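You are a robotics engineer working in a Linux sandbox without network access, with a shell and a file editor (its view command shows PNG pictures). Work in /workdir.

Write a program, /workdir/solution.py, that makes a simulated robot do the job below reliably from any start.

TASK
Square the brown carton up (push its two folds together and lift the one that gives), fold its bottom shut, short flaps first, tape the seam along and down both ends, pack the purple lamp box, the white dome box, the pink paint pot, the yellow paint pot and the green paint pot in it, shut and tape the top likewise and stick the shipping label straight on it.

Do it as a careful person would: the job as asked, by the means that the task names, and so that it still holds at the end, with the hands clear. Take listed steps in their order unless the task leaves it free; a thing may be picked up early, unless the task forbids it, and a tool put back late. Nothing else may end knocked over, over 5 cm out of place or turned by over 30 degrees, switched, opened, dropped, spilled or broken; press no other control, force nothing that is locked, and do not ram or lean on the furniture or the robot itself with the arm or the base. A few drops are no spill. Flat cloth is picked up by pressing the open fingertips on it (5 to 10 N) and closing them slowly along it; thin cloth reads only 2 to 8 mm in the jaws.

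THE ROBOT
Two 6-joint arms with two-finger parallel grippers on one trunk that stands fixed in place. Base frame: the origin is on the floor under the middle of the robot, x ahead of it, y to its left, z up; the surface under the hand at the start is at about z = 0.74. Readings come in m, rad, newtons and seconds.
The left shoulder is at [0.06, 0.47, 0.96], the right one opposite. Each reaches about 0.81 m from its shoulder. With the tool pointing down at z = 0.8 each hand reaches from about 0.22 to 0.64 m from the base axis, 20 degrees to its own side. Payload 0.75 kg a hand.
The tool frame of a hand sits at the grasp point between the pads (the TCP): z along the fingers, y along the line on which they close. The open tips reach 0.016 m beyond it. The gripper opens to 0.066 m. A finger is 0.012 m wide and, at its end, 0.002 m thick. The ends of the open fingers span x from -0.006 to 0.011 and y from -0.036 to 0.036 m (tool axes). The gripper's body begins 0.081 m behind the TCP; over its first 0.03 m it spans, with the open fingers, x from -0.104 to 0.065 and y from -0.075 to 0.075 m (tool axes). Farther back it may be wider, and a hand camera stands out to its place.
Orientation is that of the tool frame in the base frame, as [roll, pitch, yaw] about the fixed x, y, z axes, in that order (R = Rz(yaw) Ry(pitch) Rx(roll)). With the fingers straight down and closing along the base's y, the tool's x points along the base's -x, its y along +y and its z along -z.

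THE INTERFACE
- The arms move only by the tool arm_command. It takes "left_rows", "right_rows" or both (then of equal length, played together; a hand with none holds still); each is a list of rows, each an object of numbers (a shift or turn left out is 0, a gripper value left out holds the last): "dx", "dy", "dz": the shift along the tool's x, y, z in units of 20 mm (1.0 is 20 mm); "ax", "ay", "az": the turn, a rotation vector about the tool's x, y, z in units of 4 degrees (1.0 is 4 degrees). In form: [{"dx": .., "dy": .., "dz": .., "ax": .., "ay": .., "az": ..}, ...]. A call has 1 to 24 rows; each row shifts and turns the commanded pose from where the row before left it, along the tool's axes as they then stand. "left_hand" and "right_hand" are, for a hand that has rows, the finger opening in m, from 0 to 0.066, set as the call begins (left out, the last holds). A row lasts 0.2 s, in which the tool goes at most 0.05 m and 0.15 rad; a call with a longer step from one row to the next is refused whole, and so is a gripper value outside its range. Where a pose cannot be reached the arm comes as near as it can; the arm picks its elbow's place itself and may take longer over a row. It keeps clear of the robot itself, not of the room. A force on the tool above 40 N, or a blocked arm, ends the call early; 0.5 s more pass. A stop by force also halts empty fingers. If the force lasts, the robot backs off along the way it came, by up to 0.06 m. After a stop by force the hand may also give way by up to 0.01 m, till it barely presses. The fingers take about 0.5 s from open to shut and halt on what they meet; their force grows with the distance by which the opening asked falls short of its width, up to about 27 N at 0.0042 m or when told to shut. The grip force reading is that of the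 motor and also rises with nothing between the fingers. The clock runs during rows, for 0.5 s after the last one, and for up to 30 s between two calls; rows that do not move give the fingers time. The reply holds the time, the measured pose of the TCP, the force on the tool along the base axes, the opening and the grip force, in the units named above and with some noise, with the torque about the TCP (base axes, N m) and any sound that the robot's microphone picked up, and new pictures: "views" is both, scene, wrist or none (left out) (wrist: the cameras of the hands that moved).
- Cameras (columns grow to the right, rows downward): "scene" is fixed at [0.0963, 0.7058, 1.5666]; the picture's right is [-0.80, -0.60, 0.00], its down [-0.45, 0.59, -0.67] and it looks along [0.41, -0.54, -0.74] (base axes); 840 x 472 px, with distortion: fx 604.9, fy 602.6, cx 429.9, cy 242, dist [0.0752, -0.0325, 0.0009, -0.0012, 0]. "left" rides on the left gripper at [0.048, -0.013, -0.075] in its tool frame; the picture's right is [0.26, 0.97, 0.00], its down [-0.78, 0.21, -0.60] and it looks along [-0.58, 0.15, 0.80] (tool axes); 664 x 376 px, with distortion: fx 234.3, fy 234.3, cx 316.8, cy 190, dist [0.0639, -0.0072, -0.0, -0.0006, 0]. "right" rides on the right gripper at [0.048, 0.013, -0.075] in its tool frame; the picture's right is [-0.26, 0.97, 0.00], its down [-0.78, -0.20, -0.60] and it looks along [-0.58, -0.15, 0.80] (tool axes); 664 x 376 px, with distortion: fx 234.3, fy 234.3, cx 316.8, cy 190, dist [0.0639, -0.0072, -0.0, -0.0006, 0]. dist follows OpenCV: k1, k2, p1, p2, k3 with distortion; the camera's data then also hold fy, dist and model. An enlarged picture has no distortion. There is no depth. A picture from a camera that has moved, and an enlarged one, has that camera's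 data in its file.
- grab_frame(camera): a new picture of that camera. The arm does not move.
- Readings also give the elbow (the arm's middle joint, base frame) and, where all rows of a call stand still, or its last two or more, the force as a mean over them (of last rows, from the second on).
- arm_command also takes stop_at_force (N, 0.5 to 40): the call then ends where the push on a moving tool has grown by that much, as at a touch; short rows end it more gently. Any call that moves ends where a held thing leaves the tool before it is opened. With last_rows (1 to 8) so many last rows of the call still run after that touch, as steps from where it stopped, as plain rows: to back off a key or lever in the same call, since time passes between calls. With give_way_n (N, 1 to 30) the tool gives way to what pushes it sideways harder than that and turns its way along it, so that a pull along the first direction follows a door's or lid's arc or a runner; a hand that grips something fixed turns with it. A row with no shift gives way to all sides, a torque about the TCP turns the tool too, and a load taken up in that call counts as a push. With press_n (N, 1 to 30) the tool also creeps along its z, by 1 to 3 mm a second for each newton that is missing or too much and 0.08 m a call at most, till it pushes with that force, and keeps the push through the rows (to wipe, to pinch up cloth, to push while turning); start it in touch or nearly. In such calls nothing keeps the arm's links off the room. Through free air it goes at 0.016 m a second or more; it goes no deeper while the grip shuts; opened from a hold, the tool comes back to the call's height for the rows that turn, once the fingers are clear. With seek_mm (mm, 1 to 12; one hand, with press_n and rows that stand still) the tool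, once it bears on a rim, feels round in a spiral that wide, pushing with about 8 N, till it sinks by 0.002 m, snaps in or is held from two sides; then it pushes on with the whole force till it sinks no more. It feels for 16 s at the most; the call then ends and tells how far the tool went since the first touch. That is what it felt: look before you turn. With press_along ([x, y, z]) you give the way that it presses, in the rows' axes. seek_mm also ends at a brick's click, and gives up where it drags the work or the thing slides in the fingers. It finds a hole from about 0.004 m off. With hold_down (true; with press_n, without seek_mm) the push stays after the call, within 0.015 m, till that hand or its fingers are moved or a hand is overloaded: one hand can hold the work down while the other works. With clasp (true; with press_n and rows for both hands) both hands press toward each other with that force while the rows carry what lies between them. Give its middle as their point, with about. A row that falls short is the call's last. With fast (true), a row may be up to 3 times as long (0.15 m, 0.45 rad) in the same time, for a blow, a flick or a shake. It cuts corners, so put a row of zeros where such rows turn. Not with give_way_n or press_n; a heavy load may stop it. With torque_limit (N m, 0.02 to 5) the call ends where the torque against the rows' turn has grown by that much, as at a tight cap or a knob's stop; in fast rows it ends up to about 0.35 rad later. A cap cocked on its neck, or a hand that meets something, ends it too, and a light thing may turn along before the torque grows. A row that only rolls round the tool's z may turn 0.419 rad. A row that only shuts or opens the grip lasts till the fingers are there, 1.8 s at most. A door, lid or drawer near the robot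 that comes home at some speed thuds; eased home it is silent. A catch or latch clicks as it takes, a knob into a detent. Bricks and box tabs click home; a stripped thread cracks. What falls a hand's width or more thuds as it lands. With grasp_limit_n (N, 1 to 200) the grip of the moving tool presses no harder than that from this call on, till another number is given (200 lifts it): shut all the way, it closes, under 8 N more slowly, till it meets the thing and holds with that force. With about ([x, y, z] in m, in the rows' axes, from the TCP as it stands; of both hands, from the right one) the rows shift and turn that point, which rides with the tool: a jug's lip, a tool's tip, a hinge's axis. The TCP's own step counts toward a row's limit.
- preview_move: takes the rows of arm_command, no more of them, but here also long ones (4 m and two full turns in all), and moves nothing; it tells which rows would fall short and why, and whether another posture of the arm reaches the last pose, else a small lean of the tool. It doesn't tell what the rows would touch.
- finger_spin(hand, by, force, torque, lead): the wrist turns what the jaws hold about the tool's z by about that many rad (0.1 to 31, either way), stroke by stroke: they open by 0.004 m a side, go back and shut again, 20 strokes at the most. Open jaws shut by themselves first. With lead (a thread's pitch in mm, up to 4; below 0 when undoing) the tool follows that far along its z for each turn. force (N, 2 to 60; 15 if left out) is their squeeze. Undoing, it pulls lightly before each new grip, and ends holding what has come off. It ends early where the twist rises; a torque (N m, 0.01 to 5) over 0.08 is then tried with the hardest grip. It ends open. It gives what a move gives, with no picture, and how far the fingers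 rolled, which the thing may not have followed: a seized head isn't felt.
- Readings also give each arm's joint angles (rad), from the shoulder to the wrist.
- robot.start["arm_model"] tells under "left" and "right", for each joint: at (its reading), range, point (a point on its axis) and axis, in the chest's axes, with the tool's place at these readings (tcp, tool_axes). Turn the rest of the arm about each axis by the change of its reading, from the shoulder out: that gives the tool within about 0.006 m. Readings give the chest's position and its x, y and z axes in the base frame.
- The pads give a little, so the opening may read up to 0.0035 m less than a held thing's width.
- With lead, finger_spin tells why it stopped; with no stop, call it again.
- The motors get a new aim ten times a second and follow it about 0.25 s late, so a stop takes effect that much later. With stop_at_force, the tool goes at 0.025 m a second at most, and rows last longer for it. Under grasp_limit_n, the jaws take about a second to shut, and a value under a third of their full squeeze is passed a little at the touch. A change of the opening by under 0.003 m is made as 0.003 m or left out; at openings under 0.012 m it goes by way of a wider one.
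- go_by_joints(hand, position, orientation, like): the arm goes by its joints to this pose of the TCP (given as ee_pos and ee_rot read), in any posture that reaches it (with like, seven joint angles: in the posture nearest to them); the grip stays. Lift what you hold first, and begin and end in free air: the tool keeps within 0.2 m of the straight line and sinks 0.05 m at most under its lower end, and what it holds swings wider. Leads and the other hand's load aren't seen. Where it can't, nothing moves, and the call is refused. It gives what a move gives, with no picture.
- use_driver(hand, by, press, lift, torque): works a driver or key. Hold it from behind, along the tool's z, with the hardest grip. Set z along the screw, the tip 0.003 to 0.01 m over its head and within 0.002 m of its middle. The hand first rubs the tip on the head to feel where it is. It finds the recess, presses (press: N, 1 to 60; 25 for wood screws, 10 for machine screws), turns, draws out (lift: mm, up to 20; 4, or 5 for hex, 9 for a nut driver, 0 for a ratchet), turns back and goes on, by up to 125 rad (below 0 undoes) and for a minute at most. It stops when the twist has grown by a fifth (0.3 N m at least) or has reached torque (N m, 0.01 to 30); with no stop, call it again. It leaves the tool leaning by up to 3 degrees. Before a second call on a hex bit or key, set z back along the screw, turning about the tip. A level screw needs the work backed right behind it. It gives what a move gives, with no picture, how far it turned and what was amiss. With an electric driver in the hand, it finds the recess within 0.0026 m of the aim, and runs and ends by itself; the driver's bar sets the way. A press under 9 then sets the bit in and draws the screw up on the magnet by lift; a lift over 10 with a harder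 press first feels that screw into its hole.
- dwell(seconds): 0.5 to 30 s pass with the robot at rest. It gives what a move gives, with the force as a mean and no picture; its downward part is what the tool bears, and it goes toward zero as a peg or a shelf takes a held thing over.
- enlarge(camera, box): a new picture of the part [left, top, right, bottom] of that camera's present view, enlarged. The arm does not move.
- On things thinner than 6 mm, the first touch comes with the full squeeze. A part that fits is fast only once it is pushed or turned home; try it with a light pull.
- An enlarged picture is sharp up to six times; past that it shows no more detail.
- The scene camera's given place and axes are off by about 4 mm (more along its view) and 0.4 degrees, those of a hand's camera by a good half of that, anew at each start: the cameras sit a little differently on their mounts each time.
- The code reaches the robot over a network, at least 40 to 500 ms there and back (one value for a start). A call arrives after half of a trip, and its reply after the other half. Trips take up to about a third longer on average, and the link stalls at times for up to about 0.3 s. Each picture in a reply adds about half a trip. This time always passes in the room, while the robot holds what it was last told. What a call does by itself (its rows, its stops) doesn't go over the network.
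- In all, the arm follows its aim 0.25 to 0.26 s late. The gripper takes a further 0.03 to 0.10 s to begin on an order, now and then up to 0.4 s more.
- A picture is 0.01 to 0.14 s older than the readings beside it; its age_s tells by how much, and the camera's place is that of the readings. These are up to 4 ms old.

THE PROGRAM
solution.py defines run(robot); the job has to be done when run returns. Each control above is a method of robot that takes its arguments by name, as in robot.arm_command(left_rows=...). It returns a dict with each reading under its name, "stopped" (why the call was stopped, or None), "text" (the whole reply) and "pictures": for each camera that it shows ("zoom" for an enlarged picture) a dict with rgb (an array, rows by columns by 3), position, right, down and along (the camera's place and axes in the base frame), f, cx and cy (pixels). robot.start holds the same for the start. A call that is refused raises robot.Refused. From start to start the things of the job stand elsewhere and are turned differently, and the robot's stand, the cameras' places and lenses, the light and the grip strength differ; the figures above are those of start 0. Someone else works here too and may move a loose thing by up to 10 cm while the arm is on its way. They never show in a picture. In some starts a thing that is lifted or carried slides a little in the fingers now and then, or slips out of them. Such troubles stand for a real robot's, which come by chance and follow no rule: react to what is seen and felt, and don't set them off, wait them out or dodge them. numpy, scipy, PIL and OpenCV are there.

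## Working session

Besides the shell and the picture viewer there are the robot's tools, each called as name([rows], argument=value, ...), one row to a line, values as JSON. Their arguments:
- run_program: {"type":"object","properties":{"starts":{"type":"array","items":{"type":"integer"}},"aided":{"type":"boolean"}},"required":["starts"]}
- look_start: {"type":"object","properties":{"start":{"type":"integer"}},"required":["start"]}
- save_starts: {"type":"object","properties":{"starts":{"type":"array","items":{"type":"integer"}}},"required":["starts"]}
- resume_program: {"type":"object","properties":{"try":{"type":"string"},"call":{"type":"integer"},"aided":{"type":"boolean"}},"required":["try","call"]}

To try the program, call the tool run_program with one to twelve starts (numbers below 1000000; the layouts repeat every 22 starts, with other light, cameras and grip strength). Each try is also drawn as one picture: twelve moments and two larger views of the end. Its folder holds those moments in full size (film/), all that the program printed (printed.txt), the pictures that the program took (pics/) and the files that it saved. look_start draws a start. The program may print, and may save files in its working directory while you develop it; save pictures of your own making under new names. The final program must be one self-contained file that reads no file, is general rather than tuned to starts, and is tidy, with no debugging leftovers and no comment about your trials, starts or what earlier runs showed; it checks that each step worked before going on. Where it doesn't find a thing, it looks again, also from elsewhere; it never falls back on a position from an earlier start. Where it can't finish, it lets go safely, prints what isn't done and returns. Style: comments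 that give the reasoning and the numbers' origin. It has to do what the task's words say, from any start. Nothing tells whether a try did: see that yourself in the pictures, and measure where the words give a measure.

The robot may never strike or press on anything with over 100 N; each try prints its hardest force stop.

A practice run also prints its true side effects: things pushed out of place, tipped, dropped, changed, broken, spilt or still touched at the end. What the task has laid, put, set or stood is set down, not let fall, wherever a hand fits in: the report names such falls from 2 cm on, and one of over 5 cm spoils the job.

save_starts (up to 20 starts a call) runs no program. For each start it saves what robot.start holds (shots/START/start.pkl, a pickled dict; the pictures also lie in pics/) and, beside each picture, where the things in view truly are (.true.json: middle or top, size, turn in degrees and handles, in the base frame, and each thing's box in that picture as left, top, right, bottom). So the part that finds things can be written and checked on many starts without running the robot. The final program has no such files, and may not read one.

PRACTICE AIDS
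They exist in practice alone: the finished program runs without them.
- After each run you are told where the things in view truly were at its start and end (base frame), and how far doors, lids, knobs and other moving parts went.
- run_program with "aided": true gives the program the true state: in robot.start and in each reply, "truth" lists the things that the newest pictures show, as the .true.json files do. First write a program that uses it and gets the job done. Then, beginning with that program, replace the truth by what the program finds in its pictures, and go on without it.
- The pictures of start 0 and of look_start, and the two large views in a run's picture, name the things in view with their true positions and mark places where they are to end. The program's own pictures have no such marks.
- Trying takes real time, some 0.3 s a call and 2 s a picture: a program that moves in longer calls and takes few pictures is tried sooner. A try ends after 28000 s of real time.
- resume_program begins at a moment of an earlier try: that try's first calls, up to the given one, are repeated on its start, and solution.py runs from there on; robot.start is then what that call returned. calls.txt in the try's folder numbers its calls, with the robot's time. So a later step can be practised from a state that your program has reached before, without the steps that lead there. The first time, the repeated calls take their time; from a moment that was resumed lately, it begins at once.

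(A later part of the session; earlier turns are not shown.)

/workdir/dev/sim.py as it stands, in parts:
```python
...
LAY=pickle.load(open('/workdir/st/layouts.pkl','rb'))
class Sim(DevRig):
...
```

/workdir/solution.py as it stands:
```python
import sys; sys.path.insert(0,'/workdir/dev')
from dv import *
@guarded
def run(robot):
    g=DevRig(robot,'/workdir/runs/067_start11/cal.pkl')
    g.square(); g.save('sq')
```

```bash
cd /workdir && cat dev/dv.py dev/sim.py dev/t_all.py dev/l.sh dev/see.py; cat runs/063*/solution.py runs/064*/solution.py
```

```text
# development helpers: loads the source parts into one namespace
import glob, os, pickle, builtins, time, json
for _f in sorted(glob.glob('/workdir/src/*.py')): exec(compile(open(_f).read(),_f,'exec'))
np.set_printoptions(precision=4,suppress=True,linewidth=200)
def log(*a):
    with open('log.txt','a') as f: builtins.print(*a,file=f)
SHORT={'brown carton':'C'}
class DevRig(Job):
    T={}
    def __init__(s,robot,state=None):
        s.T={}; s.n=0; s.track=[]
        for t in robot.start.get('truth') or []: s.T[t['name']]=t
        if state:
            st=pickle.load(open(state,'rb')); s.blank(); s.__dict__.update(st); s.robot=robot; SHOULDER.update(st.get('shoulder',{}))
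            for a in s.arms.values():
                for k,v in Arm(a.hand).__dict__.items(): a.__dict__.setdefault(k,v)
            if 'edge' not in st: s.bound_table(); s.set_bias()
        else: Job.__init__(s,robot)
    def set_bias(s):
        if 'brown carton' in s.T: s.bias=(s.carton.slabs()[0].pose.p-s.T['brown carton']['centre'])*[1,1,0]
    def call(s,name,**a):
        r=Rig.call(s,name,**a); s.n+=1
        for t in r.get('truth') or []: t['n']=s.n; s.T[t['name']]=t
        if 'left_ee_pos' in r:
            with open('rec.pkl','ab') as f: pickle.dump([(h,None,s.read_joints(h),s.arms[h].q-s.arms[h].offset,s.arms[h].drive,s.arms[h].weight,r[h+'_force'],r[h+'_wrist_torque'],s.n) for h in HANDS if s.arms[h].sent is not None],f)
            extra=[l for l in r['text'].split('\n') if not l.startswith(('left_','right_','clock','chest','left joints','right joints'))]
            if extra or r['stopped']: log('   call',s.n,r['stopped'],extra)
        return r
    def save(s,name):
        d={k:v for k,v in s.__dict__.items() if k not in('robot','views')}; d['shoulder']=dict(SHOULDER); d['reply']={k:v for k,v in s.reply.items() if k!='pictures'}
        pickle.dump(d,open(f'{name}.pkl','wb')); log('SAVED',name,'after call',s.n,os.getcwd())
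    def rep(s,tag='',hands=HANDS):
        o=f"[{tag}] n={s.n} t={s.reply['clock']}"
        for h in hands:
            p=s.at(h); a=s.arms[h].aim
            o+=f"\n   {h[0]} p={np.round(p.p,3)} e={np.round((p.p-a.p)*1000).astype(int)} a={np.round(np.degrees(rotvec(p.R@a.R.T)),1)} F={np.round(s.reply[h+'_force']).astype(int)} w={s.reply[h+'_width']} eq={np.round(np.degrees(s.joints(h)-s.arms[h].q),1)} q={np.round(s.joints(h),2)}"
        log(o)
    def car(s,tag=''):
        o=f'   CARTON {tag} n={s.n}:'
        t=s.T.get('brown carton')
        if t: o+=f"{'' if t.get('n')==s.n else ' (old)'} c={t['centre']} yaw={t['yaw']} tilt={t['tilt']}"
        for n,t in sorted(s.T.items(),key=lambda kv:kv[0].split()[-2:][::-1]+[kv[0]]):
            if 'now' in t and t.get('n')==s.n:
                w=n.split()[2:]; o+=f" {w[0][0].upper()}{w[1][0]}={t['now']:.0f}"
        log(o)
    def true_carton(s):
        t=s.T['brown carton']; P={k[13:]:v for k,v in s.T.items() if k.startswith('brown carton ') and 'pivot' in v}
        fresh={k:v for k,v in P.items() if v.get('n')==t.get('n')}
        x=rot_z(np.radians(t['yaw']+180))[:,0]
        z=[-np.array(v['axis']) if False else np.array(v['axis']) for k,v in fresh.items() if k.endswith('wall')]
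        return t,fresh
def loadview(path):
    c=json.load(open(path.replace('.png','.json'))); c['rgb']=cv2.imread(path)[:,:,::-1].copy(); return c
def show(ims,cols=2,scale=1.0,out='/workdir/v/m1.png'):
    h=max(i.shape[0] for i in ims); w=max(i.shape[1] for i in ims); rows=(len(ims)+cols-1)//cols
    M=np.zeros((h*rows,w*cols,3),np.uint8)
    for k,i in enumerate(ims): M[k//cols*h:k//cols*h+i.shape[0],k%cols*w:k%cols*w+i.shape[1]]=i
    cv2.imwrite(out,cv2.resize(M,None,fx=scale,fy=scale,interpolation=cv2.INTER_AREA)[:,:,::-1])
def dots(im,uv,col=(0,255,0),r=1):
    for p in uv:
        if np.all(np.abs(p)<3000): cv2.circle(im,(int(round(p[0]*4)),int(round(p[1]*4))),int(r*4),col,-1,cv2.LINE_AA,2)
    return im
def tipped(p,R,tip=(0.004,0,0.016)): return Pose(np.array(p,float)-R@np.array(tip,float),R)
def snap(g,c=(0.47,0.03,0.83),r=(0.2,0.27,0.12)): return g.look('scene',Slab(Pose(c),r).corners())
def gunlog(g,tag=''):
    t=g.T['red tape gun']; p=g.at('right').inv()
    c=p(t['centre']); h=p(t['handles'][0])
    log(f"   GUN {tag} n={g.n}/{t['n']} c={t['centre']} yaw={t['yaw']} tilt={t['tilt']} in tool: c={np.round(c*1000)} h={np.round(h*1000)} w={g.opening('right')} ff={g.reply['right_finger_force']} F={np.round(g.reply['right_force'],1)} T={g.reply['right_wrist_torque']}",[k for k in t if k not in('name','centre','size','yaw','tilt','foot_top_z','handles','n')])
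TIPC=vec(0.0045,0,0.016)
def touch(point,R,push,opening=0.0,depth=0.0):
    "tool pose whose tip's foremost corner touches the plane through point (push = direction into it)"
    push=unit(push); back=0.0055*abs(R[:,0]@push)+(opening/2+0.002)*abs(R[:,1]@push)
    return Pose(np.array(point,float)+push*(depth-back)-R@TIPC,R)
def tcarton(g):
    "centre frame of the tube from the truth: x along long wall, z toward top flaps"
    T={k[13:]:v for k,v in g.T.items() if k.startswith('brown carton ') and v.get('n')==g.n and 'pivot' in v}
    return T
def parts(g):
    for k,v in sorted(tcarton(g).items()): log('      ',k,v['centre'],v['axis'],v['now'])
def reach(hand,*poses):
    for P in poses: builtins.print(hand,np.round(P.p,3),np.round(P.R[:,2],2),[np.round(q,2) for q in postures(hand,P)])
def swing(hand,a,b,point,n=12,arc=0.0):
    "wrist joints go straight from a to b while the tool-fixed point goes straight"
    pa,pb=forward(hand,a)(point),forward(hand,b)(point); out=[]; q=a.copy()
    for t in np.arange(1,n+1)/n:
        q=np.r_[q[:3],(a+(b-a)*t)[3:]]; goal=pa+(pb-pa)*t+Z*arc*np.sin(np.pi*t)
        for _ in range(8):
            P,ax,pt=chain(hand,q); p=P(point); J=np.cross(ax[:3],p-pt[:3]).T
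            q[:3]+=np.clip(np.linalg.solve(J,goal-p),-0.2,0.2)
        out.append(q.copy())
    return out

def settle(g,hand,n=2):
    arm=g.arms[hand]
    for _ in range(n):
        arm.trim=arm.trim+(arm.q-g.joints(hand))*0.9; g.play({hand:[arm.q]*2})
def drawshape(im,view,shape,k=0,col=(0,255,0)):
    E=[(a,b) for a in range(8) for b in range(a) if bin(a^b).count('1')==1]
    for p,R,h in zip(shape.p[k],shape.R[k],shape.half):
        c=Slab(Pose(p,R),h).corners()
        for a,b in E:
            uv=view.project(np.linspace(c[a],c[b],6))
            if np.abs(uv).max()<999: cv2.polylines(im,[np.round(uv*4).astype(np.int32)],False,col,1,cv2.LINE_AA,2)
    return im
NAMES={'lamp':'purple lamp box','dome':'white dome box','pink':'pink paint pot','yellow':'yellow paint pot','green':'green paint pot','feeder':'label feeder','label':'shipping label'}
def things_from_truth(g):
    for k,n in list(NAMES.items())+[('gun',n) for n in g.T if 'tape gun' in n]:
        if n in g.T and k!='feeder': t=g.T[n]; g.things[k]=Pose(t['centre'],turn(Z,t['yaw']))
def carton_from_truth(g):
    "fits the carton's frame to the true places of its parts; flaps that are not listed keep their angle"
    n=max(v.get('n',0) for k,v in g.T.items() if k.startswith('brown carton'))
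    P={k[13:]:v for k,v in g.T.items() if k.startswith('brown carton ') and 'pivot' in v and v.get('n',0)==n}
    C=Carton(Pose(),g.carton.opened,g.carton.flaps)
    for k,v in P.items():
        w=k.split()
        if w[1]=='wall': C.opened=v['now'] if w[0]!='back' else 180-v['now']
        else: C.flaps[w[0],1 if w[1]=='top' else -1]=v['now']
    S={s.name:s for s in C.slabs()}; a=[]; b=[]
    for k,v in P.items():
        w=k.split(); e={'wall':0,'top':1,'bottom':-1}[w[1]]
        a.append(S[w[0],e].pose.p); b.append(v['centre'])
        if e: a.append(C.flap(w[0],e)[0].p); b.append(v['pivot'])
    if g.T['brown carton'].get('n',0)==n: a.append(S['front',0].pose.p); b.append(g.T['brown carton']['centre'])
    a,b=np.array(a),np.array(b); R=Rotation.align_vectors(b-b.mean(0),a-a.mean(0))[0].as_matrix()
    C.pose=Pose(b.mean(0)-R@a.mean(0),R); return C
def _see(g,*a,**k):
    g.carton=carton_from_truth(g); things_from_truth(g); m=g.carton.middle
    log('   truth carton',np.round(m.p,4),'x',np.round(m.R[:,0],3),'z',np.round(m.R[:,2],3),g.carton.opened)
def _saw(g,views,c,misfit,free):
    pickle.dump((views,g.carton,free,c,g.T,g.n,[g.silhouette(v) for v in views]),open(f'see{g.n:03d}.pkl','wb'))
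    o=f'   SAW n={g.n} misfit={misfit:.3f} moved={g.carton.middle.gap(c.middle)[0]*1000:.0f} mid={np.round(c.middle.p,3)} open={c.opened:.1f} '+' '.join(f'{k[0][0]}{k[1]}={c.flaps[k]:.0f}' for k in free)
    try:
        t=carton_from_truth(g); b=getattr(g,'bias',np.zeros(3)); o+=f' | err={np.round((c.middle.p-t.middle.p-b)*1000,1)} {np.round(np.degrees(rotvec(c.pose.R@t.pose.R.T)),1)} true open={t.opened:.0f} '+' '.join(f'{t.flaps[k]:.0f}' for k in free)
    except Exception as e: o+=' no truth'
    log(o)
def _sawt(g,name,seen):
    t=truth_of(g,name) if g.T else None; b=getattr(g,'bias',np.zeros(3))
    log('   SAW',name,g.n,seen and np.round((seen.p-g.things[name].p)*1000,1),'err',seen and t and (np.round((seen.p-t.p-b)*1000,1),round((seen.gap(t)[1]+2)%SYMMETRY[name]-2,1)))
DevRig.saw=_saw; DevRig.saw_thing=_sawt
def _note(g,tag): g.rep(tag); g.car()
DevRig.note=_note
def roll(g,tag):
    G=g.carton.deck.inv()*g.at('right')*g.gun_held
    t=g.T['red tape gun']; c=g.at('right').inv()(t['centre'])
    log(f"  {tag} n={g.n} roller={np.round(G(ROLLER)*1000,1)} pitch={np.degrees(np.arctan2(G.R[2,0],-G.R[0,0])):.0f} t6={g.bears('right')[5]:.2f} F={np.round(g.reply['right_force']@g.carton.deck.R)} gunc={np.round((c-g.gun_held.p)*1000)} w={g.opening('right')} C={g.T['brown carton']['centre']} {g.T['brown carton']['yaw']}")
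def gq(g,x,z,pitch,ang=0,f=0,near=None):
    q=g.right.solve(g.gun_on_deck(np.array(x),z,pitch)*g.gun_held.inv(),near)
    return g.right.pressing(q,-f*(g.carton.deck.R@vec(np.sin(np.radians(ang)),0,np.cos(np.radians(ang)))),g.gun_held(ROLLER))
def rolls(g,stops,speed=0.03,spin=15,hold=1):
    stops=np.array([g.last_stop]+list(stops),float); out=[]; q=g.right.q
    for a,b in zip(stops,stops[1:]):
        n=int(np.max(np.abs(b-a)[:3]/(0.012,0.012,5)))+1
        for x,z,p,fx,fz in np.linspace(a,b,n+1)[1:]:
            q=g.right.solve(g.gun_on_deck(np.array(x),z,p)*g.gun_held.inv(),q)
            out.append(g.right.pressing(q,g.carton.deck.R@vec(fx,0,fz),g.gun_held(ROLLER)))
    g.last_stop=stops[-1]; g.move(right=out,speed=speed,spin=spin,hold=hold); roll(g,np.round(stops[-1],3))
    return (g.carton.deck.inv()*g.at('right')*g.gun_held)(ROLLER)
def gunsweep(g,stops):
    out=[]; q=g.right.q
    for x,z,p in stops:
        q=g.right.solve(g.gun_on_deck(np.array(x),z,p)*g.gun_held.inv(),q); s=Shape.arm('right',q,0.022,g.right.load)
        out+=[Slab(Pose(p,R),h) for p,R,h in zip(s.p[0],s.R[0],s.half)]
    return out

def guarded(f):
    import traceback
    def run(robot):
        try: f(robot)
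        except Exception: log(traceback.format_exc()); builtins.print('EXC',traceback.format_exc().splitlines()[-1])
    return run
def truth_of(g,k):
    t=g.T.get(NAMES.get(k,'red tape gun')); return t and Pose(t['centre'],turn(Z,t['yaw']))
# the job with no robot: arms go where they are told, things are where they are believed
import sys,os; sys.path.insert(0,'/workdir/dev'); os.makedirs('/tmp/dry',exist_ok=True); os.chdir('/tmp/dry')
import dv
from dv import *
LAY=pickle.load(open('/workdir/st/layouts.pkl','rb'))
class Sim(DevRig):
    def __init__(s,k):
        L=LAY[k]; s.T={}; s.n=0; s.rows=0; s.arms={h:Arm(h) for h in HANDS}; s.left,s.right=s.arms['left'],s.arms['right']
        s.scene=View({**L['eye'],'rgb':np.zeros((472,840,3),np.uint8)}); s.scene_fix=Pose(); s.blank(); s.reply={'clock':0}
        s.rests={h:s.resting(h) for h in HANDS}
        for h,a in s.arms.items(): a.q=s.rests[h]; a.sent=a.aim; a.width=OPEN
        s.call('x'); s.things={n:Pose(*p) for n,p in L['things'].items()}; s.carton=flat_carton(*L['flat']); s.bound_table()
    def call(s,name,**a):
        for h in HANDS:
            s.reply[h+'_joint angles']=np.insert(s.arms[h].q,2,0); s.reply[h+'_width']=s.arms[h].width
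        s.rows+=len(a.get('left_rows',a.get('right_rows',[]))); s.n+=1; s.reply.update(stopped=None,text=''); s.heard+='rip snap'; return s.reply
    def note(s,*a): pass
    def save(s,*a): pass
    def see_carton(s,*a,**k): return False
    def see_thing(s,*a,**k): return Pose()
    def look(s,*a,**k): pass
dv.snap=dv.roll=lambda *a,**k:None
def plot(g,extra=(),txt=''):
    im=np.full((300,520,3),255,np.uint8); P=lambda p:(int((0.7-p[1])*370),int((0.9-p[0])*370))
    for x in np.arange(0.2,0.81,0.1): cv2.line(im,P((x,-0.7)),P((x,0.7)),(225,225,225),1)
    for y in np.arange(-0.6,0.61,0.1): cv2.line(im,P((0.1,y)),P((0.9,y)),(225,225,225) if abs(y)>.01 else (150,150,150),1)
    cv2.line(im,P((g.edge,-0.7)),P((g.edge,0.7)),(255,150,150),1)
    def draw(slabs,col):
        for b in slabs: cv2.polylines(im,[cv2.convexHull(np.array([P(c) for c in b.corners()]))],True,col,1)
    for slabs,col in extra: draw(slabs,col)
    C={'pink':(255,100,160),'yellow':(220,190,0),'green':(0,150,0),'lamp':(130,0,200),'dome':(0,150,200),'gun':(255,0,0)}
    for n,p in g.things.items(): draw(placed(p,PARTS[n]),C.get(n,(0,0,0)))
    draw(g.carton.slabs(),(170,120,60)); cv2.putText(im,txt,(5,20),0,0.55,(0,0,0),1); cv2.rectangle(im,(0,0),(519,299),(0,0,0)); return im
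from sim import *
import traceback
ims=[]; ks=[int(a) for a in sys.argv[1:]] or range(20)
for k in ks:
    open('log.txt','w'); g=Sim(k); t0=time.time(); old=[s for n in ITEMS for s in placed(g.things[n],PARTS[n])]; msg='ok'
    Sim.bear=lambda s,*a,**k:(Squaring.bear(s,*a,**k),0.41-0.01*(a[0][-1][0]==21))[1]
    try: g.square()
    except Trouble as e: msg=str(e)+' '+' '.join(f.name for f in traceback.extract_tb(e.__traceback__)[1:])
    print(k,msg,g.n,'calls',round(g.rows*0.2),'s',f'{time.time()-t0:.0f}s',[l.split()[1] for l in open('log.txt') if l.startswith('clear')],flush=True)
    ims.append(plot(g,[(old,(200,200,200))],str(k)))
show(ims,4,0.8)
#!/bin/bash
# compact log of a run (default: newest)
cd /workdir; R=${1:-$(ls -d runs/* | tail -1)}; echo $R $(date +%T)
sed 's/ eq=.*//; s/ a=\[[^]]*\]//; s/np.float64//g; s/array//g' $R/log.txt | grep -v '^  carry\|^  turn\|^  label\|^lay ' | cut -c1-${W:-170}
import sys; sys.path.insert(0,'/workdir/dev')
from dv import *
ims=[]
for f in sys.argv[1:]:
    views,c0,free,c,T,n,sil=pickle.load(open(f,'rb'))
    for v,x in zip(views,sil):
        im=drawshape(v.rgb.copy(),v,Shape.of(c.slabs())); k=256/im.shape[0]; ims.append(np.hstack([cv2.resize(im,None,fx=k,fy=k,interpolation=cv2.INTER_AREA)[:256,:460],(np.dstack([x.card,x.draw(c.slabs()),x.known*0.6])*255).astype(np.uint8)]))
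show(ims,2,1)
import sys; sys.path.insert(0,'/workdir/dev')
from dv import *
def lab(g,tag):
    t=g.T['shipping label']; log('  LABEL',tag,g.n,t['n'],t['centre'],t['yaw'],t.get('tilt'),t['size'],'w',g.opening('left'),[k for k in t])
def run(robot):
    g=DevRig(robot,'/workdir/runs/062_start11/taped.pkl')
    for k in SLOTS: g.things.pop(k,None)
    g.carton=g.carton.folded({(w,1):90 for w in WALLS})
    g.go('right',postures('right',Pose((0.42,-0.15,1.0),axes_zx((0.1,0.7,-0.7),(0,0,-1))))[0],0.066)
    grip,pick,put,lay=g.plan_label(); P=[forward('left',q) for q in pick]
    g.go('left',pick[0],0.03); g.look('left'); g.settle('left')
    g.move(left=P[1],speed=0.05); g.settle('left'); g.look('left'); lab(g,'in'); snap(g,P[1].p+X*0.04,(0.08,0.06,0.04))
    g.grip('left',0.0); g.look('left'); lab(g,'shut'); g.save('pinch')
    g.move(left=P[1].shifted(vec(-0.01,0,0.02)),speed=0.03); lab(g,'up');  snap(g,P[1].p+X*0.04,(0.08,0.06,0.04))
    g.move(left=P[1].shifted(vec(-0.03,0,0.09)),speed=0.05); lab(g,'up');  snap(g,P[1].p+X*0.02+Z*0.06,(0.08,0.06,0.06)); g.look('left')
    g.things.pop('label'); g.go('left',put[0]); g.look('right'); lab(g,'over'); g.lay=lay; g.lgrip=grip; g.save('over')
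import sys; sys.path.insert(0,'/workdir/dev')
from dv import *
def lab(g,tag):
    t=g.T['shipping label']; log('  LABEL',tag,g.n,t['n'],np.round(g.carton.deck.inv()(t['centre'])*1000),t['yaw'],t.get('tilt'),'w',g.opening('left'))
def run(robot):
    g=DevRig(robot,'/workdir/runs/063_start11/over.pkl'); d=g.carton.deck; lay=g.lay; x,y,_=d.inv()((lay*g.lgrip.inv()).p)
    g.go('right',postures('right',Pose((0.45,-0.30,0.95),axes_zx((0.1,0.9,-0.4),(0,0,-1))))[0],0.0)
    sn=lambda: snap(g,d((0.02,y,0.02)),(0.07,0.07,0.04))
    arc=[lay.shifted(d.R@vec(0.097*(np.cos(a)-1),0,0.097*np.sin(a)-0.004*a)) for a in np.radians([55,46,35,25,15,7,0])]
    g.move(left=arc[0],speed=0.06); g.settle('left'); lab(g,'55')
    g.move(left=arc[1:4],speed=0.04); lab(g,'25'); sn()
    g.move(left=arc[4:],speed=0.04); lab(g,'0'); sn(); g.note('laid'); g.save('laid')
    g.press_on('right',d,[(x-0.035,y,0)],0.0,8,g.sweep('left',g.left.q,0.02),0.03,g.carton); lab(g,'pressed')
    g.grip('left',0.012); lab(g,'open'); sn()
    g.move(left=g.left.aim.shifted(d.R@vec(0.04,0,0.008)),speed=0.03); lab(g,'back'); g.look('left')
    g.move(left=g.left.aim.shifted(d.R@vec(0.02,0,0.05)),speed=0.06); lab(g,'back'); sn(); g.look('left')
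    g.park('left'); g.let_go('right'); lab(g,'free'); g.save('free')
    g.look('right')
```

```bash
cd /workdir && for r in runs/066_start8 runs/067_start1[0-9] runs/069_start11 runs/062_start11 runs/061_start11; do echo $r $(ls -lt --time-style=+%T $r | awk 'NR>1{print $6,$7}' | sort | sed -n '1p;$p' | tr '\n' ' '); done; tail -32 runs/069_start11/calls.txt | cut -c1-150; cat runs/069_start11/printed.txt | tail -5
```

```text
runs/066_start8 00:00:00 calls.txt 10:22:56 film
runs/067_start10 00:00:00 calls.txt 10:29:23 film
runs/067_start11 00:00:00 calls.txt 10:29:35 film
runs/067_start12 00:00:00 calls.txt 10:29:28 film
runs/067_start13 00:00:00 calls.txt 10:29:34 film
runs/067_start14 00:00:00 calls.txt 10:29:19 film
runs/067_start15 00:00:00 calls.txt 10:28:50 film
runs/067_start16 00:00:00 calls.txt 10:28:53 film
runs/067_start17 00:00:00 calls.txt 10:28:43 film
runs/067_start18 00:00:00 calls.txt 10:28:51 film
runs/067_start19 00:00:00 calls.txt 10:29:16 film
runs/069_start11 00:00:00 calls.txt 10:55:01 film
runs/062_start11 00:00:00 calls.txt 09:43:08 film
runs/061_start11 00:00:00 calls.txt 09:33:00 film
48 123.7 s arm_command
49 124.0 s enlarge
50 124.4 s grab_frame
51 124.9 s grab_frame
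52 130.3 s arm_command
53 134.0 s arm_command
54 137.6 s arm_command
55 137.9 s enlarge
56 138.3 s grab_frame
57 138.7 s grab_frame
58 143.7 s arm_command
59 145.1 s arm_command
60 147.1 s arm_command
61 148.8 s arm_command
62 149.9 s arm_command
63 152.0 s arm_command
64 153.6 s arm_command
65 154.8 s arm_command
66 156.8 s arm_command
67 158.6 s arm_command
68 161.2 s arm_command
69 163.4 s arm_command
70 167.8 s arm_command
71 169.2 s arm_command
72 171.2 s arm_command
73 175.2 s arm_command
74 179.3 s arm_command
75 198.1 s dwell
76 203.2 s arm_command
77 204.8 s arm_command
78 210.0 s arm_command
79 210.3 s enlarge
```

```bash
cd /workdir && cat dev/mklay.py; python3 -c "
import sys; sys.path.insert(0,'dev')
from sim import *
for k in range(20):
    g=Sim(k); print(k, round(g.edge,3), np.round(LAY[k]['flat'],2), {n:np.round(p.p[:2],2).tolist() for n,p in g.things.items() if n in ('gun','label','notice')}, [x for x in LAY[k] if x not in('eye','things','flat')])
"
```

```text
import sys; sys.path.insert(0,'/workdir/dev')
from dv import *
L={}
for s in range(20):
    if os.path.exists(f'runs/067_start{s}/cal.pkl') or s==8:
        d=f'runs/067_start{s}' if s!=8 else 'runs/066_start8'
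        st=pickle.load(open(d+'/cal.pkl','rb')); T=st['T']; notice=st['things']['notice']
    else:
        v=pickle.load(open(f'runs/065_start{s}/views.pkl','rb')); T=v[3]; notice=None
    class G: pass
    g=G(); g.T=T; g.things={}; things_from_truth(g)
    c=T['brown carton']; yaw=np.radians(c['yaw']+90); mid=np.array(c['centre'])-rot_z(yaw)[:,1]*0.085
    if notice is None: notice=Pose((0.72,0,TABLE))
    g.things['feeder']=g.things['label']; g.things['notice']=notice
    L[s]=dict(things={k:(p.p,p.R) for k,p in g.things.items()},flat=(mid[0],mid[1],yaw),eye=json.load(open(f'shots/{s}/pics/000_scene.json')))
    print(s,np.round(L[s]['flat'][:2],3),round(np.degrees(yaw)),{k:(*np.round(p.p[:2],2),round(np.degrees(np.arctan2(p.R[1,0],p.R[0,0])))) for k,p in g.things.items() if k in('gun','label','notice')},len(g.things))
pickle.dump(L,open('st/layouts.pkl','wb'))
0 0.305 [ 0.46 -0.03  0.1 ] {'label': [0.49, 0.29], 'gun': [0.6, -0.36], 'notice': [0.72, 0.0]} []
1 0.256 [ 0.47 -0.02  0.26] {'label': [0.62, 0.23], 'gun': [0.44, -0.42], 'notice': [0.72, 0.0]} []
2 0.232 [ 0.38 -0.07  0.16] {'label': [0.59, 0.2], 'gun': [0.52, -0.34], 'notice': [0.72, 0.0]} []
3 0.323 [ 0.47 -0.07 -0.14] {'label': [0.67, 0.19], 'gun': [0.62, -0.39], 'notice': [0.72, 0.0]} []
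4 0.271 [ 0.44 -0.08 -0.24] {'label': [0.52, 0.29], 'gun': [0.56, -0.36], 'notice': [0.72, 0.0]} []
5 0.241 [ 0.41 -0.06 -0.28] {'label': [0.5, 0.28], 'gun': [0.51, -0.32], 'notice': [0.72, 0.0]} []
6 0.324 [ 0.46 -0.09 -0.05] {'label': [0.63, 0.25], 'gun': [0.6, -0.45], 'notice': [0.72, 0.0]} []
7 0.299 [ 0.45  0.07 -0.14] {'label': [0.56, 0.45], 'gun': [0.63, -0.26], 'notice': [0.72, 0.0]} []
8 0.261 [ 0.41 -0.02  0.14] {'label': [0.55, 0.24], 'gun': [0.54, -0.34], 'notice': [0.74, -0.02]} []
9 0.283 [ 0.48 -0.11  0.09] {'label': [0.5, 0.21], 'gun': [0.54, -0.47], 'notice': [0.72, 0.0]} []
10 0.334 [ 0.48 -0.05  0.  ] {'label': [0.56, 0.29], 'gun': [0.56, -0.39], 'notice': [0.77, -0.06]} []
11 0.283 [0.48 0.   0.  ] {'label': [0.56, 0.34], 'gun': [0.56, -0.34], 'notice': [0.77, -0.02]} []
12 0.252 [ 0.43 -0.12  0.35] {'label': [0.61, 0.19], 'gun': [0.59, -0.44], 'notice': [0.66, -0.12]} []
13 0.241 [0.43 0.   0.  ] {'label': [0.5, 0.34], 'gun': [0.51, -0.34], 'notice': [0.71, -0.02]} []
14 0.313 [ 0.48 -0.1   0.28] {'label': [0.6, 0.21], 'gun': [0.64, -0.38], 'notice': [0.79, -0.02]} []
15 0.283 [ 0.52 -0.09  0.  ] {'label': [0.43, 0.3], 'gun': [0.64, -0.35], 'notice': [0.74, 0.08]} []
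16 0.264 [0.41 0.01 0.14] {'label': [0.55, 0.36], 'gun': [0.58, -0.24], 'notice': [0.72, 0.14]} []
17 0.224 [ 0.41 -0.   -0.37] {'label': [0.6, 0.32], 'gun': [0.55, -0.31], 'notice': [0.73, 0.06]} []
18 0.298 [0.48 0.   0.  ] {'label': [0.56, 0.34], 'gun': [0.56, -0.34], 'notice': [0.76, -0.0]} []
19 0.275 [0.44 0.02 0.23] {'label': [0.58, 0.36], 'gun': [0.55, -0.31], 'notice': [0.77, 0.1]} []
```

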